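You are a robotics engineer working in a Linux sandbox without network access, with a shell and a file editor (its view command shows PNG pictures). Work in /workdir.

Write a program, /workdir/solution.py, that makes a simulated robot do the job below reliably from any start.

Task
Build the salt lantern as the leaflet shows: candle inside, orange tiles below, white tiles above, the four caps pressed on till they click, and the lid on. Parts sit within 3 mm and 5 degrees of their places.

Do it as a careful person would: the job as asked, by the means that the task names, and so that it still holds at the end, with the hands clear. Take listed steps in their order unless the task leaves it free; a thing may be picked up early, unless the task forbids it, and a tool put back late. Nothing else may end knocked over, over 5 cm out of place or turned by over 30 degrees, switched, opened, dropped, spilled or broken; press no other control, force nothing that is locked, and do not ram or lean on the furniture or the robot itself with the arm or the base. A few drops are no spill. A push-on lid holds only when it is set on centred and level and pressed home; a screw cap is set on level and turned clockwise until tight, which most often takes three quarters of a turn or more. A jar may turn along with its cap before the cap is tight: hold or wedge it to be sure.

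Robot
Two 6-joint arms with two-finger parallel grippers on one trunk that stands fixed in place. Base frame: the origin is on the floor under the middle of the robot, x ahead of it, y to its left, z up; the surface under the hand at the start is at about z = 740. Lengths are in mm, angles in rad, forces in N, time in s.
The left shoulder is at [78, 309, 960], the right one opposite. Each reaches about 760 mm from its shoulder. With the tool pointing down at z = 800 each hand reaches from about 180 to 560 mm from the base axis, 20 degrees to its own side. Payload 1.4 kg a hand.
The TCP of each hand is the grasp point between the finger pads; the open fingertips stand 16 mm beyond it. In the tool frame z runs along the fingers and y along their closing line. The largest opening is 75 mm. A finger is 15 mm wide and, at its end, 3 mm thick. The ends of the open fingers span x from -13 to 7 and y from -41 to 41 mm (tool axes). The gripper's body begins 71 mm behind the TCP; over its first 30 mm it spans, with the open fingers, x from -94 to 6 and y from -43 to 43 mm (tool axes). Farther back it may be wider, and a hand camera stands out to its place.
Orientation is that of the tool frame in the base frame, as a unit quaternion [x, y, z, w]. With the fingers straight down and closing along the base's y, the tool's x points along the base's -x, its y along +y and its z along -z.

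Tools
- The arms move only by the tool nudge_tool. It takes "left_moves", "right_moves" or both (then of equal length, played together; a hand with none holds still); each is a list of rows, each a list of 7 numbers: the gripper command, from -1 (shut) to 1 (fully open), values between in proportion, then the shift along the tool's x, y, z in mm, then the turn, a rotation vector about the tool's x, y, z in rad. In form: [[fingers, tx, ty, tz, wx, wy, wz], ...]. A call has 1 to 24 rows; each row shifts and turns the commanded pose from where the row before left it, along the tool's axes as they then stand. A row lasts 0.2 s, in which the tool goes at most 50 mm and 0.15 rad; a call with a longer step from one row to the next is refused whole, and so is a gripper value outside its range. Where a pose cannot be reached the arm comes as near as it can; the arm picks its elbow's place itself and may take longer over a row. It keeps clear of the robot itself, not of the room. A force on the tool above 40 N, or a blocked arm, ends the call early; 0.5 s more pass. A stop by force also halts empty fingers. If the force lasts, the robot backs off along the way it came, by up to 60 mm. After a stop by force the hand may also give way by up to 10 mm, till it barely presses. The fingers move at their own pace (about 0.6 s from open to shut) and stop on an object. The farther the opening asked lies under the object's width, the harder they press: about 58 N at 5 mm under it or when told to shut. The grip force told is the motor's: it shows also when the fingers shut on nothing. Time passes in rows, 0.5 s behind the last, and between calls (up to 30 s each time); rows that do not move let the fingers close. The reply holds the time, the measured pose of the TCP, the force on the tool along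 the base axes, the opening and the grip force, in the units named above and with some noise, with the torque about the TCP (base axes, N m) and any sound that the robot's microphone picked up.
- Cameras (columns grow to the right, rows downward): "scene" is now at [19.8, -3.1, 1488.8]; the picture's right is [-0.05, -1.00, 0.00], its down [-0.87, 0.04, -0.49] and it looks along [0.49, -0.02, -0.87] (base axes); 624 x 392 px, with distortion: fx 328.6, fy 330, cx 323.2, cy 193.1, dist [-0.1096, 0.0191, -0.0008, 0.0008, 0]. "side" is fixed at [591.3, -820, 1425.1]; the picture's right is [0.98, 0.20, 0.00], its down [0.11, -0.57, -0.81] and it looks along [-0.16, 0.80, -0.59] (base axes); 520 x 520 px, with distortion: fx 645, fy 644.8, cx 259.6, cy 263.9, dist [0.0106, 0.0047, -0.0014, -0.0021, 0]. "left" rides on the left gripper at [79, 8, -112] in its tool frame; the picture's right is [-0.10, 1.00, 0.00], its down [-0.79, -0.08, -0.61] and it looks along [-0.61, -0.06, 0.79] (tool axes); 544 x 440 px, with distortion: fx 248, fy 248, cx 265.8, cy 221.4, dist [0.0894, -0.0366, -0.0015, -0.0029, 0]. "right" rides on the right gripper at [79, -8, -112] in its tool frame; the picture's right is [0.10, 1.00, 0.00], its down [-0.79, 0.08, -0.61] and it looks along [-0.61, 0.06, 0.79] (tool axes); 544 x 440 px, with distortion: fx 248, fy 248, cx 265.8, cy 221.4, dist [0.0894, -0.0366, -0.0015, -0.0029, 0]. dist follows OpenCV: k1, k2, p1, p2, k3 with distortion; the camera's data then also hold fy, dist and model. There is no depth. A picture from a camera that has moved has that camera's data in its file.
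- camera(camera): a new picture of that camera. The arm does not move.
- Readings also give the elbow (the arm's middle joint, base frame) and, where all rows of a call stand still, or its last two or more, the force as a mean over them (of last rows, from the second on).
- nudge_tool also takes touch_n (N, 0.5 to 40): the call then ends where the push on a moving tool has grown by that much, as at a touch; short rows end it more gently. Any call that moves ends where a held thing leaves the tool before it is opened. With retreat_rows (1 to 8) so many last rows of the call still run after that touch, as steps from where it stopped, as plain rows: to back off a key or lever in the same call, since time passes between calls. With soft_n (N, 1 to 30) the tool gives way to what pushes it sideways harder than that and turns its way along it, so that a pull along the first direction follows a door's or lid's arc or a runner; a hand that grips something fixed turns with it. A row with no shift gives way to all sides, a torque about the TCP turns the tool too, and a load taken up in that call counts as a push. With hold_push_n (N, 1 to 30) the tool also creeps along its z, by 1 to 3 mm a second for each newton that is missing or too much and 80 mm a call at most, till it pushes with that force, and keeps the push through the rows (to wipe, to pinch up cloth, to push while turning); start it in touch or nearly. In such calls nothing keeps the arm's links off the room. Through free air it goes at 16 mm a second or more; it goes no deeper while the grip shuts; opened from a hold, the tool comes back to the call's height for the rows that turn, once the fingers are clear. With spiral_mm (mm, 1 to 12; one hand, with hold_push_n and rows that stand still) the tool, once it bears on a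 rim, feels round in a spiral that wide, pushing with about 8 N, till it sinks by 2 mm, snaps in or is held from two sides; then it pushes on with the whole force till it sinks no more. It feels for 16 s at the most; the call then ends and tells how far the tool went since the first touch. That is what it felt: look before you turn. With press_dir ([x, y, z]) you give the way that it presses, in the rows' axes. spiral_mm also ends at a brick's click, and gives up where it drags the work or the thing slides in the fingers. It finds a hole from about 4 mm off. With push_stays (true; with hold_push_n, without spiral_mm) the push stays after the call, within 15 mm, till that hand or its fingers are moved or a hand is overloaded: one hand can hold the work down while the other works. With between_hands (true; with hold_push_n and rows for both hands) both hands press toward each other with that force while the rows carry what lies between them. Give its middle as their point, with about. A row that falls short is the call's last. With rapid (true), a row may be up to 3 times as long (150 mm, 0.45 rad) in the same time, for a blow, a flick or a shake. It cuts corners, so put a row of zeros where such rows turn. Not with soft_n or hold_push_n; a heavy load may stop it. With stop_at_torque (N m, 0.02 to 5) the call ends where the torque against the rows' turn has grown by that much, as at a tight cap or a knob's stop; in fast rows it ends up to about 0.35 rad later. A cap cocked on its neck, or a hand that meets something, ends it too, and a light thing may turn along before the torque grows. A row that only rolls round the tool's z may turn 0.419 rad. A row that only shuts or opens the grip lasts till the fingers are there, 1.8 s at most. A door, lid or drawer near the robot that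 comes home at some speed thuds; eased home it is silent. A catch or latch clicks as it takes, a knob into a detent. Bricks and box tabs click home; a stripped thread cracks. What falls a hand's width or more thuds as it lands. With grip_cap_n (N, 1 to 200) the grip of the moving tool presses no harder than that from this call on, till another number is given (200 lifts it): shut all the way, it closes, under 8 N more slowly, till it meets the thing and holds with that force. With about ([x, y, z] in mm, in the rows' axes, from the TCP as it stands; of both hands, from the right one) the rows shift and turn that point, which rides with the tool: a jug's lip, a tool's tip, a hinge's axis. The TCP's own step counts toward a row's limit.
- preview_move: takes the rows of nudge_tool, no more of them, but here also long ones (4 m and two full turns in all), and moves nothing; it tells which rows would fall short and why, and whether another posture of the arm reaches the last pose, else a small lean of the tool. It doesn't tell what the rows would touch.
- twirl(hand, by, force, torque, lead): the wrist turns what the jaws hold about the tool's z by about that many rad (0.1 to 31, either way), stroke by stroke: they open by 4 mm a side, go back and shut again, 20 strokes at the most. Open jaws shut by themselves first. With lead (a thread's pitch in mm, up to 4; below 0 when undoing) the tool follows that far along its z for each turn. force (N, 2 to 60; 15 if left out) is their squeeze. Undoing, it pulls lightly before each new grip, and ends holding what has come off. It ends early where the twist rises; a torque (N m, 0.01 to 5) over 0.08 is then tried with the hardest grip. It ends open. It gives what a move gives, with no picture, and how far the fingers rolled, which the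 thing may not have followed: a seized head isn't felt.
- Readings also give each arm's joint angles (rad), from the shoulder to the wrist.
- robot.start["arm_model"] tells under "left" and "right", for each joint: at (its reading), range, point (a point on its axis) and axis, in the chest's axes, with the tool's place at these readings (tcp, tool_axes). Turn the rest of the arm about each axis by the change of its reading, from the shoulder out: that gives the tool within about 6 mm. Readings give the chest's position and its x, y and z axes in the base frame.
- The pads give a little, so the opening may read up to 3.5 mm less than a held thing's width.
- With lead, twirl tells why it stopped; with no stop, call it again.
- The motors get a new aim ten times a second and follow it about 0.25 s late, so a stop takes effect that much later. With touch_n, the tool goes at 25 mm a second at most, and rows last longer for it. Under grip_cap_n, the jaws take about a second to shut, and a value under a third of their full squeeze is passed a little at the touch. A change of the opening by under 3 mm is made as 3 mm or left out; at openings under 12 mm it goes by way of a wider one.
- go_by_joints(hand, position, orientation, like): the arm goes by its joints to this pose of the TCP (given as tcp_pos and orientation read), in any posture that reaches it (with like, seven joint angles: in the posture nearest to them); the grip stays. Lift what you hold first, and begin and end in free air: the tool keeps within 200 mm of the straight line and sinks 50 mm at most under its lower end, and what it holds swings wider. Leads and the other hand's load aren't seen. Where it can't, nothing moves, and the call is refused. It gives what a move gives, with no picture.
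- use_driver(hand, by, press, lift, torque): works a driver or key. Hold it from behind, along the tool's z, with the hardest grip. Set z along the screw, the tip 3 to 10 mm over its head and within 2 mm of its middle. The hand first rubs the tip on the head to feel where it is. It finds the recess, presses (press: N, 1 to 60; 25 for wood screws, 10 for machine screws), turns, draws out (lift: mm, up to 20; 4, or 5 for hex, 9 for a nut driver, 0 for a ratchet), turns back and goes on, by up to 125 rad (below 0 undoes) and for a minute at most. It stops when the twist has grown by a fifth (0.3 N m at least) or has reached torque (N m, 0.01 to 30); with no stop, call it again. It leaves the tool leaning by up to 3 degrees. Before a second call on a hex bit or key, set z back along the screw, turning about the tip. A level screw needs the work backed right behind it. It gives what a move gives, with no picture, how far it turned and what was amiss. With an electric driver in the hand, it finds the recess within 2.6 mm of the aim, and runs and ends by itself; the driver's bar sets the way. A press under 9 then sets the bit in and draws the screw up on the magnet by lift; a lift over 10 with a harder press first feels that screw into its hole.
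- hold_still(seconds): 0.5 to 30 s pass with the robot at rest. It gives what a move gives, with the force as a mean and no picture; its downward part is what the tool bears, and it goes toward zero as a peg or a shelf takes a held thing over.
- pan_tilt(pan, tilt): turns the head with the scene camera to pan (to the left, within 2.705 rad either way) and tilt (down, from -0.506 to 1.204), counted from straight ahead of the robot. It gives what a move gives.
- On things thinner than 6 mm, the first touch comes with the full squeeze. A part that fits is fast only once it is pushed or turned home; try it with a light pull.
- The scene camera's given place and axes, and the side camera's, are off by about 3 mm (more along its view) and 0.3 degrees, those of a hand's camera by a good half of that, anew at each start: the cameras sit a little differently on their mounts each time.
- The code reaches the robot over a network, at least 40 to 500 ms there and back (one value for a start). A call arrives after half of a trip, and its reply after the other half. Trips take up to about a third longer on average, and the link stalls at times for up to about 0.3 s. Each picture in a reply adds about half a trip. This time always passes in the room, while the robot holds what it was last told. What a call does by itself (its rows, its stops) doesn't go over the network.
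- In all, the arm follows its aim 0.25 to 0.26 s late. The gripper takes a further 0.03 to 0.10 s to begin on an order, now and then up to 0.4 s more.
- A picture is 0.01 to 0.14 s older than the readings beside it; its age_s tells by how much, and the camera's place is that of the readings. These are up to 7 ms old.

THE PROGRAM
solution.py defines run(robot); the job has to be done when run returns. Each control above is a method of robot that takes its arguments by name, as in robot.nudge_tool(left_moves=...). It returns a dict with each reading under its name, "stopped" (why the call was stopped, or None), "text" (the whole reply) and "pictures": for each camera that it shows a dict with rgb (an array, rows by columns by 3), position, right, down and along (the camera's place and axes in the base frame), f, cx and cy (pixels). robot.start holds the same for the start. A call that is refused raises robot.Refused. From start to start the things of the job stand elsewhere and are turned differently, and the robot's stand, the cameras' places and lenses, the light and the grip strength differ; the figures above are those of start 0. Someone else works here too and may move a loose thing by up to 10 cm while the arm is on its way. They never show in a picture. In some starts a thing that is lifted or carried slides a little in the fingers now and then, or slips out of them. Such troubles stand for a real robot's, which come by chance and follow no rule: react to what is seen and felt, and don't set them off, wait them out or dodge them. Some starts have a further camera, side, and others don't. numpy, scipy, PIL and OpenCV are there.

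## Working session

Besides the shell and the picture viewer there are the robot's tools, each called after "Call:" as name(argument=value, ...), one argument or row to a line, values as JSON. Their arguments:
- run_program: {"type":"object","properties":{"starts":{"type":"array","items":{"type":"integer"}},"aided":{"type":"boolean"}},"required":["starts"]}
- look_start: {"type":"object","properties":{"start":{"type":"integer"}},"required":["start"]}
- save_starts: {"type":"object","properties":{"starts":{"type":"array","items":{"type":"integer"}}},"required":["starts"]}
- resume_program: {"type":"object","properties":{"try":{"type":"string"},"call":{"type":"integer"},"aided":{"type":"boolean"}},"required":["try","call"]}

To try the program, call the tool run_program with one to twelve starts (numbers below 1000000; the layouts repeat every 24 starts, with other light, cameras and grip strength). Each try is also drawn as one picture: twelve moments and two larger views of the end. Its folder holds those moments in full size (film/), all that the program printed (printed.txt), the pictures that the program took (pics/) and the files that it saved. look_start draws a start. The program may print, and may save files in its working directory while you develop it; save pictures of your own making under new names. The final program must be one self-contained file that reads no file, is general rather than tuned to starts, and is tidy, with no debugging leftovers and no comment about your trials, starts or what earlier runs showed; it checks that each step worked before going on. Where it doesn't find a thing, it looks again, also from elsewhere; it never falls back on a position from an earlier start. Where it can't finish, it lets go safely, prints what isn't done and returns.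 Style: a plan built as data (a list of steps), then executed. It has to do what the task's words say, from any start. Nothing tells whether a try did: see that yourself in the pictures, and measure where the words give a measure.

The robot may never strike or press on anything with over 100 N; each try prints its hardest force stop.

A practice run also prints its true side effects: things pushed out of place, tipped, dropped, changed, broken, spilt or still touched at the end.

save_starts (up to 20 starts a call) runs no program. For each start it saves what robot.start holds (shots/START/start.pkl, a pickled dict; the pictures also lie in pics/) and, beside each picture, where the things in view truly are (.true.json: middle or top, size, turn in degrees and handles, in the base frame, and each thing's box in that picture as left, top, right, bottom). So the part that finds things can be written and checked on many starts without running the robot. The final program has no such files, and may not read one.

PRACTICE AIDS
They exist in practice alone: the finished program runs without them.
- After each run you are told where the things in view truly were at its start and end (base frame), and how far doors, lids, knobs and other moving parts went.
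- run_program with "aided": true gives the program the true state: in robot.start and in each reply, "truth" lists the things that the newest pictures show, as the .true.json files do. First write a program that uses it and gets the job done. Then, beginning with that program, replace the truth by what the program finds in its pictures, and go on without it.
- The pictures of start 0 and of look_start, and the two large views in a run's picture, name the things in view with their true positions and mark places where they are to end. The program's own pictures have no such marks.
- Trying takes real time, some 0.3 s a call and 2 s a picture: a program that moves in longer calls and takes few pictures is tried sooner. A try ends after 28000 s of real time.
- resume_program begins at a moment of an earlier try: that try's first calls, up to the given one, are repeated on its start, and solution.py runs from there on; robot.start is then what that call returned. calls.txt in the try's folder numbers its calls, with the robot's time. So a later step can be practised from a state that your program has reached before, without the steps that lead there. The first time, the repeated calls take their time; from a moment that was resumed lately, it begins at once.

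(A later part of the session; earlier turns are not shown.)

```bash
cd /workdir && cat src/d_world.py
```

```text
# ---------------------------------------------------------------- the world model

JOINT_OFFSET = np.full(6, 2.0 * DEG)
JOINT_SAG = np.array([0.001, 0.15, 0.25, 0.6, 0.6, 0.6]) * DEG      # for each N m
JOINT_WANDER = np.array([0.15, 0.15, 0.15, 0.2, 0.2, 0.2]) * DEG
WANDER_RANGE = 0.5                                                  # rad of joint travel
MOUNT_ERROR = spread(1, 1, 1, 0.2, 0.2, 0.2)
SCENE_ERROR = spread(3, 3, 4, 0.3, 0.3, 0.3)
CREEP = spread(0.02, 0.02, 0.01, 0.01, 0.01, 0.01)                  # allowed between two pictures
ROBOT_PLATE = (-80, -400, 880), (152, 400, 919)


@dataclass(eq=False)
class Thing:
    kind: str
    shape: Shape
    anchor: np.ndarray          # its pose in the room, or in the tool's axes while it is held
    state: slice
    hand: str = None
    seat: object = None         # the step that it has been built in for
    fit: float = 0.0            # the share of its edges that the last picture bore out
    seen: float = 0.0           # how many edge points that picture could show


class World:
    """Kalman filter over the errors of arms and cameras and the poses of the things."""

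    def __init__(self):
        self.x, self.cov = np.zeros(0), np.zeros((0, 0))
        self.things, self.spare = [], []
        self.rng = np.random.default_rng(0)
        self.scene = self.grow(SCENE_ERROR)
        self.arms = {side: SimpleNamespace(
            offset=self.grow(JOINT_OFFSET), sag=self.grow(JOINT_SAG), wander=self.grow(JOINT_WANDER),
            mount=self.grow(MOUNT_ERROR), mounts=[], given_mount=None, q=None,
            looked_at=np.zeros(6), width=0.0)
            for side in SIDES}

    def grow(self, sigmas):
        size = len(self.x)
        self.x = np.r_[self.x, np.zeros(6)]
        self.cov = np.pad(self.cov, (0, 6))
        self.cov[size:, size:] = np.diag(sigmas ** 2)
        return slice(size, size + 6)

    def columns(self, state, block):
        out = np.zeros((6, len(self.x)))
        out[:, state] = block
        return out

    def rewrite(self, state, rows, noise):
        """Makes six states a linear function of all states, with noise added."""
        change = np.eye(len(self.x))
        change[state] = rows
        self.cov = change @ self.cov @ change.T
        self.cov[state, state] += noise

    def of_kind(self, kind):
        return [thing for thing in self.things if thing.kind == kind]

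    def held(self, side):
        return next((thing for thing in self.things if thing.hand == side), None)

    # -- arms and cameras

    def joint_error(self, side, q):
        """Rows that give, from the state, how far the joints truly are from their readings."""
        arm, held = self.arms[side], self.held(side)
        fading = np.exp(-np.linalg.norm(q - arm.looked_at) / WANDER_RANGE)
        torques = gravity_torques(side, q, held.shape.mass if held else 0)
        return (self.columns(arm.offset, np.eye(6)) + self.columns(arm.sag, np.diag(torques))
                + self.columns(arm.wander, fading * np.eye(6)))

    def true_joints(self, side):
        q = self.arms[side].q
        return q + self.joint_error(side, q) @ self.x

    def tool(self, side):
        return tool_pose(side, self.true_joints(side))

    def tool_motion(self, side):
        return joint_twists(side, self.true_joints(side)) @ self.joint_error(side, self.arms[side].q)

    def mount(self, side):
        return self.arms[side].given_mount @ to_pose(self.x[self.arms[side].mount])

    def camera(self, view):
        if view.name in SIDES:
            return self.tool(view.name) @ self.mount(view.name)
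        return view.given @ to_pose(self.x[self.scene])

    def camera_motion(self, view):
        own = adjoint(self.camera(view))
        if view.name in SIDES:
            return self.tool_motion(view.name) + self.columns(self.arms[view.name].mount, own)
        return self.columns(self.scene, own)

    # -- things

    def local(self, thing):
        return thing.anchor @ to_pose(self.x[thing.state])

    def pose(self, thing):
        return self.tool(thing.hand) @ self.local(thing) if thing.hand else self.local(thing)

    def motion(self, thing):
        own = self.columns(thing.state, adjoint(self.pose(thing)))
        return own + self.tool_motion(thing.hand) if thing.hand else own

    def add(self, kind, pose, sigmas, parent=None, shape=None):
        thing = Thing(kind, shape or SHAPES[kind], pose, self.spare.pop() if self.spare else self.grow(sigmas))
        self.things.append(thing)
        self.put(thing, pose, sigmas, parent)
        return thing

    def forget(self, thing):
        self.things.remove(thing)
        self.spare.append(thing.state)

    def put(self, thing, pose, sigmas, parent=None):
        """Sets a thing down at a pose, in the room or in the axes of a parent."""
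        rows = np.zeros((6, len(self.x)))
        if parent:
            pose = self.pose(parent) @ pose
            rows = adjoint(inverse(pose)) @ self.motion(parent)
        thing.anchor, thing.hand, self.x[thing.state] = pose, None, 0
        upright = np.kron(np.eye(2), pose[:3, :3].T)
        self.rewrite(thing.state, rows, upright @ np.diag(sigmas ** 2) @ upright.T)

    def loosen(self, thing, sigmas, about=np.eye(4)):
        """Allows that a thing has moved a little, about a frame in its own axes."""
        axes = adjoint(about)
        self.cov[thing.state, thing.state] += axes @ np.diag(sigmas ** 2) @ axes.T

    def take(self, thing, side, pinch, round_one):
        """Hands a thing to the fingers, which centre it; pinch is their frame in its axes."""
        pose, tool = self.pose(thing), self.tool(side)
        rows = adjoint(inverse(pose)) @ (self.motion(thing) - self.tool_motion(side))
        grip = inverse(tool) @ pose @ pinch
        swing = np.cross(grip[:3, 1], (0, 1, 0))
        centred = shift(grip[0, 3], 0, grip[2, 3]) @ to_pose(np.r_[0, 0, 0, swing]) @ shift(*-grip[:3, 3]) @ grip
        thing.anchor, thing.hand, self.x[thing.state] = centred @ inverse(pinch), side, 0
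        kept = adjoint(pinch) @ np.diag([1, 0, 1, 0, 1, float(round_one)]) @ adjoint(inverse(pinch))
        self.rewrite(thing.state, kept @ rows, 0)
        self.loosen(thing, spread(0.5, 0.2, 0.4, 0.5, 1.0, 0.5), pinch)

    def let_go(self, thing):
        pose = self.pose(thing)
        rows = adjoint(inverse(pose)) @ self.motion(thing)
        thing.anchor, thing.hand, self.x[thing.state] = pose, None, 0
        self.rewrite(thing.state, rows, 0)

    # -- pictures

    def view(self, name, picture):
        """Wraps a new picture, and lets the time since the last one tell on the state."""
        view = View(name, picture)
        if name in SIDES:
            arm = self.arms[name]
            mount = inverse(tool_pose(name, arm.q)) @ view.given
            if not arm.mounts or np.linalg.norm(mount[:3, 3] - arm.given_mount[:3, 3]) < 1.2:
                arm.mounts.append(to_vector(mount))
                arm.given_mount = to_pose(np.median(arm.mounts[:25], 0))
            arm.q = joint_angles(name, view.given @ inverse(arm.given_mount))
            fading = min(0.97, np.exp(-np.linalg.norm(arm.q - arm.looked_at) / WANDER_RANGE))
            self.x[arm.wander] *= fading
            self.rewrite(arm.wander, self.columns(arm.wander, fading * np.eye(6)),
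                         np.diag(JOINT_WANDER ** 2 * (1 - fading ** 2)))
            arm.looked_at = arm.q
        for thing in self.things:
            self.loosen(thing, CREEP)
            thing.fit = thing.seen = 0.0
        view.learn_mat(self.camera(view))
        return view

    def blank_robot(self, view):
        """Blanks the robot's own parts out of a picture."""
        to_camera = inverse(self.camera(view))
        for side, arm in self.arms.items():
            parts = [finger[i:i + 2].reshape(-1, 3) for finger in finger_slices(arm.width)
                     for i in range(len(FINGER) - 1)]
            parts.append(box_points((-94, -50, -101), (8, 50, -58), 200))
            if side != view.name:
                parts += [box_points((-86, -42, -260), (-2, 42, -100), 400),
                          box_points((0, -20, -135), (100, 20, -105), 400)]
            for points in (apply(to_camera @ self.tool(side), part) for part in parts):
                if (points[:, 2] > 20).all():
                    view.cover(points, 2)
        if view.name not in SIDES:
            plate = apply(to_camera, box_points(*ROBOT_PLATE, 40))
            view.cover(plate[plate[:, 2] > 20], 1)

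    def fit_fingers(self, view):
        """Learns from the fingers' outline how a camera sits on its hand."""
        fingers = self.add("fingers", np.eye(4), np.full(6, 1e-4), shape=fingers_shape(self.arms[view.name].width))
        fingers.hand = view.name
        self.fit(view, [fingers], 0.3)
        self.forget(fingers)

    def samples(self, view, things):
        camera = self.camera(view)
        models = {thing: (thing.shape, self.pose(thing)) for thing in self.things}
        return edge_samples(view, camera, [models[thing] for thing in things], list(models.values()))

    def pixel_motion(self, view, things, s, root):
        """How each sample's pixel moves with each column of the covariance's root."""
        to_camera, own = adjoint(inverse(self.camera(view))), self.camera_motion(view)
        slopes = np.stack([view.project(s.points + 0.01 * axis) - s.pixels for axis in np.eye(3)], -1) / 0.01
        slopes = np.concatenate([slopes, np.cross(s.points[:, None], slopes)], -1)
        motion = np.zeros((len(s.owner), 2, root.shape[1]))
        for index, thing in enumerate(things):
            mine = s.owner == index
            motion[mine] = slopes[mine] @ (to_camera @ (self.motion(thing) - own) @ root)
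        return motion

    def trial_fit(self, view, things):
        """Fits things to a picture and tells how well that went; nothing is kept yet."""
        start, root = self.x, np.linalg.cholesky(self.cov + 1e-13 * np.eye(len(self.x)))
        change, unit = np.zeros(len(start)), np.eye(len(start))
        try:
            for reach in (0, 3, 2.5, 2):
                s = self.samples(view, things)
                if len(s.owner) < 6:
                    return None
                motion = self.pixel_motion(view, things, s, root)
                if reach:
                    offset, contrast = view.nearest_edges(s.pixels, s.normals, reach)
                    rows, step = np.einsum("ni,nij->nj", s.normals, motion), 0 * change
                    for scale in np.linspace(reach / 2.5, reach / 4, 3):
                        weight = s.weight * contrast / (1 + ((offset - rows @ step) / scale) ** 2) ** 2
                        sureness = unit + rows.T @ (rows * weight[:, None])
                        step = np.linalg.solve(sureness, rows.T @ (weight * offset) - change)
                    change = change + step
                elif (motion ** 2).sum((1, 2)).mean() > 1.5:
                    change = hunt_edges(view, s, motion, self.rng)
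                self.x = start + root @ change
        finally:
            self.x = start
        agrees = (abs(offset - rows @ step) < np.where(s.sharp, 0.8, 1.6)) & (contrast > 0.15)
        agrees &= view.pick(view.colour("mat"), s.pixels + 2.5 * s.normals * s.inward[:, None]) < 0.8
        worth = np.where(s.inward != 0, 1, 0.4)
        seen, good = (np.bincount(s.owner, w, len(things)) for w in (worth, worth * agrees))
        return SimpleNamespace(things=things, seen=seen, good=good, share=good.sum() / seen.sum(),
                               surprise=np.linalg.norm(change), x=start + root @ change,
                               cov=root @ np.linalg.solve(sureness, root.T))

    def note_fit(self, trial):
        for thing, seen, good in zip(trial.things, trial.seen, trial.good):
            thing.seen, thing.fit = seen, good / max(seen, 1)

    def keep_fit(self, trial):
        self.note_fit(trial)
        self.x, self.cov = trial.x, (trial.cov + trial.cov.T) / 2
        for thing in self.things:
            thing.anchor, self.x[thing.state] = self.local(thing), 0

    def fit(self, view, things, least=0.5):
        """Learns from a picture of things, leaving out those that aren't where they were."""
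        trial = self.trial_fit(view, things) if things else None
        if not trial:
            return False
        self.note_fit(trial)
        steady = [thing for thing in things if thing.seen and thing.fit > 0.35]
        if steady and any(thing.seen > 8 and thing not in steady for thing in things):
            trial = self.trial_fit(view, steady)
        if not trial or trial.share < least:
            return False
        self.keep_fit(trial)
        return True

    def fit_moved(self, view, thing, sigmas, about=np.eye(4), least=0.45):
        """Fits one thing, first where it was and then allowing that it has moved by sigmas.

        Returns None if it isn't borne out, else whether it had moved.
        """
        steady, cov = self.trial_fit(view, [thing]), self.cov.copy()
        self.loosen(thing, sigmas, about)
        loose = [self.trial_fit(view, [thing]) for _ in range(1 if steady and steady.share > 0.75 else 3)]
        self.cov = cov
        moved = max(filter(None, loose), key=lambda trial: trial.share, default=None)
        best = moved if moved and (not steady or moved.share > steady.share + 0.06) else steady
        if best:
            self.note_fit(best)
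        if not best or best.share < least:
            return None
        self.keep_fit(best)
        return best is moved
```

```bash
cd /workdir && cat src/e_motion.py src/f_survey.py
```

```text
# ---------------------------------------------------------------- moving

STIFFNESS = np.array([80, 80, 80, 10, 10, 10.0])                    # N m for each rad
STICTION = np.array([0.2, 0.4, -0.45, 0.55, 0.4, 0.35]) * DEG       # about what a joint stays behind
FULL_OPENING = 75.0
PARKED = {"left": spot(275, 385, 975) @ DOWN, "right": spot(215, -500, 975) @ DOWN}


@dataclass(eq=False)
class Obstacle:
    pose: np.ndarray
    boxes: np.ndarray
    owner: object = None


def gaps(tools, spheres, obstacles, far=40.0):
    """For each tool pose, the gap between the spheres and each obstacle, up to far."""
    points = spheres[:, :3] @ tools[:, :3, :3].transpose(0, 2, 1) + tools[:, None, :3, 3]
    low, high = (points - spheres[:, 3:]).min(1) - far, (points + spheres[:, 3:]).max(1) + far
    out = np.full((len(tools), len(obstacles)), far)
    for index, obstacle in enumerate(obstacles):
        for corners in obstacle.boxes:
            middle, half = apply(obstacle.pose, corners.mean(0)), (corners[1] - corners[0]) / 2
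            extent = abs(obstacle.pose[:3, :3]) @ half
            near = ((middle + extent > low) & (middle - extent < high)).all(1)
            if near.any():
                beyond = abs((points[near] - middle) @ obstacle.pose[:3, :3]) - half
                gap = np.linalg.norm(beyond.clip(0), axis=2) + beyond.max(2).clip(None, 0) - spheres[:, 3]
                out[near, index] = np.minimum(out[near, index], gap.min(1))
    return out


def find_route(side, start, goal, spheres, obstacles, rng, wanted=16.0):
    """Joint waypoints from one tool pose to another that keep clear of the obstacles."""
    ends = np.array([start, goal])
    end_gaps = np.minimum(gaps(ends, spheres, obstacles) - 1.5, wanted)

    def is_free(a, b):
        tools = tool_pose(side, np.linspace(a, b, int(abs(a - b).max() / 0.02) + 3))
        away = np.linalg.norm(tools[:, None, :3, 3] - ends[:, :3, 3], axis=2)
        needed = (end_gaps + 0.2 * (away[..., None] - 12).clip(0)).min(1).clip(None, wanted)
        return (gaps(tools, spheres, obstacles, wanted + 1) >= needed).all()

    poses = [start, goal] + [shift(z=up) @ end for end in ends for up in (25, 50, 80, 110, 150, 190)]
    for _ in range(3):
        nodes = joint_angles(side, np.array(poses))
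        usable = (joint_room(nodes) > 0.07) & (gaps(np.array(poses), spheres, obstacles).min(1) > end_gaps.min())
        nodes = nodes[usable | (np.arange(len(nodes)) < 2)]
        tips = tool_pose(side, nodes)[:, :3, 3]
        cost = (np.linalg.norm(tips[:, None] - tips, axis=2) + 100 * abs(nodes[:, None] - nodes).max(2) + 30)
        checked = np.eye(len(nodes), dtype=bool)
        while (~checked).any() and checked.sum() < 500:
            lengths, before = dijkstra(cost, indices=0, return_predecessors=True)
            if not np.isfinite(lengths[1]):
                break
            path = [1]
            while path[0]:
                path.insert(0, before[path[0]])
            for a, b in zip(path, path[1:]):
                if not checked[a, b]:
                    checked[a, b] = checked[b, a] = True
                    if not is_free(nodes[a], nodes[b]):
                        cost[a, b] = cost[b, a] = 0
                        break
            else:
                return nodes[path]
        for _ in range(25):
            pose = between(start, goal, 8)[rng.integers(8)]
            pose[:3, 3] += rng.uniform((-160, -90, 0), (30, 90, 200))
            poses.append(pose @ turn(Y, rng.uniform(-0.3, 0.4)))
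    raise Trouble(f"no free way for the {side} hand")


class Rig:
    """The robot, driven in true poses: the world model's errors are taken out of each command."""

    def __init__(self, robot):
        self.robot, self.world, self.room = robot, World(), []
        self.note(robot.start)
        self.command = {side: self.reading(side) for side in SIDES}
        self.opening = dict.fromkeys(SIDES, FULL_OPENING)
        self.trim = {side: np.zeros(6) for side in SIDES}
        for side in SIDES:
            self.world.view(side, robot.start["pictures"][side])

    def note(self, reply):
        self.reply = reply
        for side, arm in self.world.arms.items():
            arm.q, arm.width = joint_angles(side, self.reading(side)), reply[side + "_gripper_width"]
            if np.isnan(arm.q).any():
                arm.q = np.delete(reply[side + "_joint angles"], 2)

    def reading(self, side):
        pose = shift(*self.reply[side + "_tcp_pos"])
        pose[:3, :3] = Rotation.from_quat(self.reply[side + "_orientation"]).as_matrix()
        return pose

    def play(self, side, joints):
        """Commands one set of joint angles a row; returns what the robot said meanwhile."""
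        poses, rows, said = [], [], ""
        for pose in tool_pose(side, np.clip(joints, LOWER_LIMITS + 0.01, UPPER_LIMITS - 0.01)):
            last = poses[-1] if poses else self.command[side]
            step = to_vector(inverse(last) @ pose)
            poses += list(between(last, pose, int(max(np.linalg.norm(step[:3]) / 48, np.linalg.norm(step[3:]) / 0.145)) + 1))
        for last, pose in zip([self.command[side]] + poses, poses):
            rows.append([self.opening[side] / FULL_OPENING * 2 - 1] + to_vector(inverse(last) @ pose).tolist())
        for first in range(0, len(rows), 24):
            self.note(self.robot.nudge_tool(**{side + "_moves": rows[first:first + 24]}))
            self.command[side] = poses[min(first + 24, len(rows)) - 1]
            said += self.reply["text"]
            if self.reply["stopped"] or "out of reach" in self.reply["text"]:
                self.command[side], self.trim[side] = self.reading(side), np.zeros(6)
                raise Trouble(f"the {side} arm fell short: {self.reply['stopped'] or 'out of reach'}")
        return said

    def commanded(self, side):
        return joint_angles(side, self.command[side])

    def joints_for(self, side, pose, force=(0, 0, 0)):
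        """The command that brings the tool truly to a pose, and has it push there with a force."""
        q = joint_angles(side, pose)
        if joint_room(q) < 0:
            raise Trouble(f"the {side} arm can't reach that far")
        point, held = pose[:3, 3], self.world.held(side)
        weight = (0, 0, 9.8 * held.shape.mass if held else 0)
        give = joint_torques(joint_twists(side, q), point, np.add(force, weight)) / STIFFNESS
        return q - self.world.joint_error(side, q) @ self.world.x + give + self.trim[side]

    def sweep(self, side, waypoints, pace=30.0, rest=1):
        """Goes through joint waypoints, easing in and out of each."""
        joints = [self.commanded(side)]
        for goal in waypoints:
            step = to_vector(inverse(tool_pose(side, joints[-1])) @ tool_pose(side, goal))
            count = int(max(np.linalg.norm(step[:3]), 330 * np.linalg.norm(step[3:])) / pace) + 2
            eased = (1 - np.cos(np.pi * np.arange(1, count + 1) / count)) / 2
            joints += list(joints[-1] + eased[:, None] * (goal - joints[-1]))
        return self.play(side, joints[1:] + joints[-1:] * rest)

    def glide(self, side, pose, pace=12.0, rest=1):
        """Goes straight to a pose."""
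        goal = tool_pose(side, self.joints_for(side, pose))
        count = int(np.linalg.norm(goal[:3, 3] - self.command[side][:3, 3]) / pace) + 1
        joints = joint_angles(side, between(self.command[side], goal, count))
        joints = list(joints[~np.isnan(joints).any(1)])
        return self.play(side, joints + joints[-1:] * rest)

    def settle(self, side, pose, tolerance, point=np.zeros(3), tries=3):
        """Works a point of the tool up to its place against the joints' friction."""
        for _ in range(tries):
            miss = np.linalg.norm(apply(self.world.tool(side), point) - apply(pose, point))
            if miss < tolerance:
                return
            goal = self.joints_for(side, pose)
            self.play(side, [goal + STICTION * size for size in (2.5, -2.5, 2, -1.5, 1, -0.5, 0, 0)])
            self.trim[side] += 0.5 * np.clip(joint_angles(side, pose) - self.world.true_joints(side), -0.01, 0.01)

    def grip(self, side, opening, rest=2):
        self.opening[side] = opening
        self.play(side, [self.commanded(side)] * rest)
        return self.world.arms[side].width

    def obstacles(self, side, without=()):
        """Everything that a hand has to keep clear of."""
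        other = next(name for name in SIDES if name != side)
        hand = Obstacle(self.world.tool(other), np.array([((-95, -65, -240), (15, 65, 17)),
                                                          ((0, -30, -145), (105, 30, -100))], float))
        return self.room + [hand] + [Obstacle(self.world.pose(thing), thing.shape.bulk, thing)
                                     for thing in self.world.things if not thing.hand and thing not in without]

    def travel(self, side, goal):
        """Goes to a pose through free air."""
        spheres, held = hand_spheres(side, round(max(self.world.arms[side].width, self.opening[side]))), self.world.held(side)
        if held:
            skin = apply(self.world.local(held), held.shape.skin)
            spheres = np.r_[spheres, np.c_[skin, np.zeros(len(skin))]]
        self.trim[side] = np.zeros(6)
        self.joints_for(side, goal)
        route = find_route(side, self.world.tool(side), goal, spheres, self.obstacles(side), self.world.rng)
        self.sweep(side, [self.joints_for(side, tool_pose(side, q)) for q in route[1:]], 24.0 if held else 30.0, 2)

    def is_parked(self, side):
        return np.linalg.norm(self.world.tool(side)[:3, 3] - PARKED[side][:3, 3]) < 30

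    def park(self, side):
        if not self.is_parked(side):
            self.travel(side, PARKED[side])

    def picture(self, name, fingers=False):
        view = self.world.view(name, self.robot.camera(camera=name)["pictures"][name])
        if fingers:
            self.world.fit_fingers(view)
        self.world.blank_robot(view)
        return view

    def look(self, name, but=(), fingers=False):
        """Takes a picture and fits all things at rest to it, but for some."""
        view = self.picture(name, fingers)
        view.placed = self.world.fit(view, [t for t in self.world.things if not t.hand and t not in but])
        return view


# ---------------------------------------------------------------- surveying the table

WORK_AREA = (140, 740, -640, 520)
ON_TABLE = spread(4, 4, 0.1, 0.03, 0.03, 3)
STANDING = {
    "rack": Pattern("rack", (115, 85), 0, 25, np.pi),
    "base": Pattern("base", (70, 70), 0, BASE_TOP, np.pi / 2),
    "frame": Pattern("frame", (63, 63), 14, 25, np.pi / 2, shift(z=14), hole=30),
    "holder": Pattern("holder", (65, 65), 0, 29, np.pi / 2),
    "lid": Pattern("lid", (35, 35), 4, 7, np.pi / 2),
    "candle": Pattern("candle", (19,), 0, 43, 0),
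    "cap": Pattern("cap", (9,), 0, 12, 0),
}
LEAST_SCORE = {"rack": 0.25, "base": 0.45, "frame": 0.35, "holder": 0.25, "lid": 0.6, "candle": 0.6, "cap": 0.75}
WANTED = {"cap": 4}
SURVEY_POSES = {
    "left": [(300, 190, 985, -25, 5), (370, 170, 975, 0, 25), (400, 110, 985, -75, 25)],
    "right": [(300, -190, 985, 20, 5), (370, -260, 940, 0, 25), (400, -140, 975, 75, 25)],
}


def hand_at(x, y, z, heading, tilt):
    return shift(x, y, z) @ pointing(heading * DEG, tilt * DEG)


def unexplained(world, view):
    """Mask of the pixels that no known thing accounts for."""
    free, to_camera = view.clear.copy(), inverse(world.camera(view))
    for thing in world.things:
        for corners in thing.shape.bulk:
            points = apply(to_camera @ world.pose(thing), box_points(*corners, 30))
            if (points[:, 2] > 20).sum() > 3:
                view.cover(points[points[:, 2] > 20], 1, free)
    return free


def is_taken(world, pose, pattern):
    """Whether a pose lies within something known."""
    probe = np.array([[0, 0, 3, 0.7 * min(pattern.half)]])
    known = [Obstacle(world.pose(thing), thing.shape.bulk) for thing in world.things if not thing.hand]
    return bool(known) and gaps(pose[None], probe, known).min() < 0


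def contents(world, fixture):
    """Adds what stands in the slots of the holder or the rack."""
    if fixture.kind == "holder":
        return [world.add("post", spot(35 * a, 35 * b, 13, np.pi * (a > 0)),
                          spread(0.4, 0.4, 0.1, 0.2, 0.2, 1), fixture) for a, b in CORNERS]
    if fixture.kind == "rack":
        return [world.add("white tile", spot(x, y, 11), spread(0.5, 0.4, 0.1, 0.5, 0.1, 0.5), fixture)
                for x in (-60, 60) for y in (-60, -20, 20, 60)]
    return []


def discover(world, view, pattern, area=WORK_AREA):
    """Looks in a picture for one more thing of a pattern, and adds it to the world."""
    for score, pose in find_pattern(view, world.camera(view), unexplained(world, view), pattern, area):
        if score < LEAST_SCORE[pattern.kind]:
            break
        if is_taken(world, pose, pattern):
            continue
        thing = world.add(pattern.kind, pose, ON_TABLE)
        group = [thing] + contents(world, thing)
        if world.fit(view, group, 0.6):
            return thing
        for member in group:
            world.forget(member)
    return None


def discover_missing(world, view, kinds=tuple(STANDING)):
    for kind in kinds:
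        while len(world.of_kind(kind)) < WANTED.get(kind, 1) and discover(world, view, STANDING[kind]):
            pass


def sort_tiles(world, view):
    """Tells the four orange tiles from the four white ones."""
    tiles, to_camera = world.of_kind("white tile") + world.of_kind("orange tile"), inverse(world.camera(view))
    line = [(x, 0, z) for x in np.linspace(-36, 36, 9) for z in (45, 50)]
    tiles.sort(key=lambda tile: np.median(view.pick(
        view.tones[..., 1], view.project(apply(to_camera @ world.pose(tile), line)))))
    for index, tile in enumerate(tiles):
        tile.kind = "orange tile" if index < 4 else "white tile"
        tile.shape = SHAPES[tile.kind]


def survey_room(world, view):
    """The table, the robot's plate, the wall beside the mat and the leaflet, as obstacles."""
    gap, free = 4, unexplained(world, view)
    table = np.moveaxis(np.mgrid[300:900:gap, -700:700:gap, TABLE:TABLE + 1][..., 0], 0, -1)
    pixels = view.project(apply(inverse(world.camera(view)), table))
    mat, paper = (((view.pick(view.colour(name), pixels) > 0.5) * view.pick(free, pixels)).astype(np.uint8)
                  for name in ("mat", "white"))
    wall = table[0, mat.sum(0) > 15, 1].max(initial=470) + 30
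    room = [Obstacle(np.eye(4), np.array([corners], float), name) for name, corners in (
        ("table", ((100, -1200, TABLE - 100), (1200, 1200, TABLE))), ("plate", ROBOT_PLATE),
        ("wall", ((-200, wall, 0), (1200, wall + 300, 2000))))]

    paper[table[..., 0] < 540] = 0
    paper = cv2.morphologyEx(cv2.morphologyEx(paper, cv2.MORPH_OPEN, np.ones((3, 3))), cv2.MORPH_CLOSE, np.ones((5, 5)))
    foot = table[1:][(paper[1:] > 0) & (paper[:-1] == 0) & (np.roll(mat, 4, 0)[1:] > 0)]
    leaflet, half = shift(700, 0, TABLE), 700
    if len(foot) > 25:
        slope, offset = max(itertools.product(np.arange(-0.25, 0.25, 0.01), range(540, 800, 3)),
                            key=lambda line: (abs(foot[:, 0] - line[0] * foot[:, 1] - line[1]) < 4).sum())
        behind = (table[..., 0] - slope * table[..., 1] - offset)
        ends = np.percentile(table[(paper > 0) & (behind > 0) & (behind < 90)][:, 1], (0.5, 99.5))
        leaflet = spot(offset + slope * ends.mean() - 4, ends.mean(), TABLE, -np.arctan(slope))
        half = max(215, np.ptp(ends) / 2)
    return room + [Obstacle(leaflet @ turn(Y, 12 * DEG), np.array([box(60, half, 0, 320, 60)], float), "leaflet")]


def survey(rig):
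    """Finds the parts with the head's camera, and lets each arm learn its errors from them."""
    world = rig.world
    for side in SIDES:
        above = shift(z=max(0, PARKED[side][2, 3] - rig.command[side][2, 3])) @ rig.command[side]
        rig.sweep(side, [rig.joints_for(side, pose) for pose in (above, PARKED[side])])
    for pan, tilt in ((0, 1.05), (0.15, 1.0), (-0.15, 1.1)):
        rig.note(rig.robot.pan_tilt(pan=pan, tilt=tilt))
        rig.note(rig.robot.hold_still(seconds=0.5))
        view = rig.picture("scene")
        discover_missing(world, view)
        if all(world.of_kind(kind) for kind in ("base", "holder", "rack")):
            break
    else:
        raise Trouble("the base, the posts' holder and the tiles' rack weren't all found")
    sort_tiles(world, view)
    rig.room = survey_room(world, view)
    for side, poses in SURVEY_POSES.items():
        placed = 0
        for pose in poses * 2:
            rig.travel(side, hand_at(*pose))
            placed += rig.look(side, fingers=True).placed
            if placed == len(poses):
                break
        if not placed:
            raise Trouble(f"the {side} hand's camera didn't make out the parts")
        rig.park(side)
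```

```bash
cd /workdir && cat src/z_dev.py tmp/lib.py tmp/exp6.py tmp/mont.py
```

```text
# ================================================================ DEV ONLY
import pickle, time, os, traceback, sys
np.set_printoptions(precision=2, suppress=True, linewidth=220)
DEV = SimpleNamespace(calls=0, n=0, log=[], truth=None, t0=time.time())


def dev_draw(w, v, label=''):
    im = np.ascontiguousarray((255 * (v.rgb[..., ::-1] / 255.) ** .75).astype(np.uint8))
    if w.things:
        s = w.samples(v, w.things)
        if len(s.owner):
            o, c = v.nearest_edges(s.pixels, s.normals, 2)
            for u, a, b, sh in zip(s.pixels, o, c, s.sharp):
                x, y = np.round(u).astype(int)
                im[y, x] = (255, 255, 0) if not sh else (0, 255, 0) if abs(a) < .8 and b > .15 else (0, 0, 255)
    cv2.putText(im, label, (4, 14), 0, 0.5, (0, 255, 255), 1)
    return im


class DevRobot:
    def __init__(s, robot):
        s.r, s.start, s.Refused = robot, robot.start, robot.Refused

    def __getattr__(s, name):
        def call(**kw):
            dev_flush()
            r = getattr(s.r, name)(**kw)
            DEV.calls += 1
            ex = [l for l in r['text'].split('\n') if not l.startswith(('left_', 'right_', 'chest', 'head', 'clock', 'taken', 'truth')) and 'joints allow' not in l]
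            if ex or r['stopped']:
                print('   !!', r['stopped'], ex)
            return r
        return call


def dev_flush():
    if getattr(DEV, 'view', None):
        (w, v, n), DEV.view = DEV.view, None
        cv2.imwrite('v%03d_%s.jpg' % (n, v.name), dev_draw(w, v, '%d call %d' % (n, DEV.calls)), [1, 92])


_picture = Rig.picture
def picture(self, name, fingers=False):
    v = _picture(self, name, fingers)
    DEV.n += 1
    DEV.view = self.world, v, DEV.n
    return v
Rig.picture = picture

_look = Rig.look
def look(self, name, but=(), fingers=False):
    w = self.world
    t0 = w.tool(name) if name in SIDES else None
    v = _look(self, name, but, fingers)
    e = w.tool(name)[:3, 3] - t0[:3, 3] if name in SIDES else ''
    print('    v%d' % DEV.n, name, 'ok' if v.placed else 'UNPLACED', e, ' '.join('%s%.2f' % (t.kind[:3], t.fit) for t in w.things if t.seen > 15 and t.fit < .6))
    return v
Rig.look = look


def dev_save(rig, name, extra=None):
    state = {k: v for k, v in rig.__dict__.items() if k != 'robot'}
    open(name, 'wb').write(dev_dumps((state, extra, DEV.calls, DEV.n)))


class DevPickler(pickle.Pickler):
    def reducer_override(self, obj):
        if isinstance(obj, type) and obj.__name__ in globals() and globals()[obj.__name__] is obj and obj.__module__ not in ('types',) and not obj.__module__.startswith(('numpy', 'scipy')):
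            return eval, ('__import__("builtins").DEVNS["%s"]' % obj.__name__,)
        return NotImplemented


def dev_dumps(x):
    import io
    f = io.BytesIO(); DevPickler(f).dump(x); return f.getvalue()

import builtins
builtins.DEVNS = globals()
import sys,pickle,time,json,glob
sys.path.insert(0,'/workdir/tmp')
import types
sol=types.ModuleType('sol');sys.modules['sol']=sol
exec(compile(''.join(open(f).read() for f in sorted(glob.glob('/workdir/src/[a-y]_*.py'))),'sol','exec'),sol.__dict__)
globals().update({k:v for k,v in sol.__dict__.items() if not k.startswith('__')})
from mont import mont
np.set_printoptions(precision=2,suppress=True,linewidth=190)
def rpose(r,h):
    T=shift(*r[h+'_tcp_pos']);T[:3,:3]=Rotation.from_quat(r[h+'_orientation']).as_matrix();return T
def sense(w,r):
    for h in SIDES: w.arms[h].q=joint_angles(h,rpose(r,h));w.arms[h].width=r[h+'_gripper_width']
def newworld(S):
    w=World();sense(w,S)
    for h in SIDES: w.arms[h].given_mount=inverse(rpose(S,h))@View(h,S['pictures'][h]).given
    return w
def draw(w,v,sc=1,label=''):
    im=cv2.resize((255*(v.rgb[...,::-1]/255.)**.75).astype(np.uint8),None,fx=sc,fy=sc,interpolation=cv2.INTER_CUBIC)
    for c in cv2.findContours(cv2.resize(v.clear,None,fx=sc,fy=sc,interpolation=0),cv2.RETR_LIST,cv2.CHAIN_APPROX_NONE)[0]: cv2.polylines(im,[c],True,(255,0,255),1)
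    if w.things:
        s=w.samples(v,w.things)
        if len(s.owner):
            o,c=v.nearest_edges(s.pixels,s.normals,2)
            for u,a,b,sh in zip(s.pixels,o,c,s.sharp):
                x,y=np.round((u+.5)*sc-.5).astype(int);im[y,x]=(255,255,0) if not sh else (0,255,0) if abs(a)<.8 and b>.15 else (0,0,255)
    cv2.putText(im,label,(4,14),0,0.5,(0,255,255),1)
    return im
import builtins;builtins.DEVNS=sol.__dict__
def loadrig(f):
    st,extra,calls,n=pickle.load(open(f,'rb'));r=Rig.__new__(Rig);r.__dict__.update(st);return r,extra
def run(robot):
    rig=Rig(DevRobot(robot))
    try: survey(rig)
    except Trouble as e: print('TROUBLE',e)
    dev_flush();dev_save(rig,'survey.pkl');w=rig.world
    for h,a in w.arms.items(): print(h,w.x[a.offset]/DEG,w.x[a.mount][:3])
    print(' '*1500)
    print([len(w.of_kind(k)) for k in STANDING])
import sys,cv2,numpy as np
def mont(files,out,cols=3,scale=1.0):
    ims=[]
    for f in files:
        im=cv2.imread(f) if isinstance(f,str) else f
        im=cv2.resize(im,None,fx=scale,fy=scale,interpolation=cv2.INTER_CUBIC if scale>1 else cv2.INTER_AREA)
        if isinstance(f,str): cv2.putText(im,f.split('/')[-1],(4,14),0,0.5,(0,255,255),1)
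        ims.append(im)
    H=max(i.shape[0] for i in ims); W=max(i.shape[1] for i in ims)
    rows=(len(ims)+cols-1)//cols
    o=np.zeros((rows*H,cols*W,3),np.uint8)
    for k,im in enumerate(ims):
        o[k//cols*H:k//cols*H+im.shape[0],k%cols*W:k%cols*W+im.shape[1]]=im
    cv2.imwrite(out,o)
if __name__=='__main__':
    mont(sys.argv[4:],sys.argv[1],int(sys.argv[2]),float(sys.argv[3]))
```

```bash
cd /workdir && ls runs/009_start41 runs/009_start41/* | head -70; cat runs/009_start41/printed.txt | head -60; python3 tmp/mont.py tmp/a.png 3 1 runs/009_start41/v00*.jpg
```

```text
runs/009_start41/calls.txt
runs/009_start41/film.png
runs/009_start41/printed.txt
runs/009_start41/solution.py
runs/009_start41/survey.pkl
runs/009_start41/v001_scene.jpg
runs/009_start41/v002_left.jpg
runs/009_start41/v003_left.jpg
runs/009_start41/v004_left.jpg
runs/009_start41/v005_right.jpg
runs/009_start41/v006_right.jpg
runs/009_start41/v007_right.jpg

runs/009_start41:
calls.txt
film
film.png
pics
printed.txt
solution.py
survey.pkl
v001_scene.jpg
v002_left.jpg
v003_left.jpg
v004_left.jpg
v005_right.jpg
v006_right.jpg
v007_right.jpg

runs/009_start41/film:
00_0s.png
01_5s.png
02_9s.png
03_9s.png
04_15s.png
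05_24s.png
06_30s.png
07_38s.png
08_43s.png
09_43s.png
10_49s.png
11_49s.png

runs/009_start41/pics:
000_left.json
000_left.png
000_right.json
000_right.png
000_scene.json
000_scene.png
000_side.json
000_side.png
006_scene.json
006_scene.png
009_left.json
009_left.png
011_left.json
011_left.png
014_left.json
014_left.png
018_right.json
018_right.png
021_right.json
021_right.png
024_right.json
024_right.png
    v2 left ok [ 5.56 -5.74  1.58] bas0.58
    v3 left ok [-1.26  1.08 -0.08] 
    v4 left ok [ 4.32  1.27 -3.5 ] 
    v5 right ok [7.05 4.58 1.02] 
    v6 right ok [-0.51 -0.78  0.52] 
    v7 right ok [ 0.89 -1.65  0.48] 
left [ 0.65 -1.97  0.8  -3.77  0.53 -0.75] [-0.77  0.86 -1.15]
right [ 1.05 -0.49 -0.09 -1.92  2.04  1.39] [-0.48 -1.57 -3.81]
                                                                                                                                                                                                                                                                                                                                                                                                                                                                                                                                                                                                                                                                                                                                                                                                                                                                                                                                                                                                                                                                                                                                                                                                                                                                                                                                                                                                                                                                                                                                                            
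[1, 1, 1, 1, 1, 1, 3]
```

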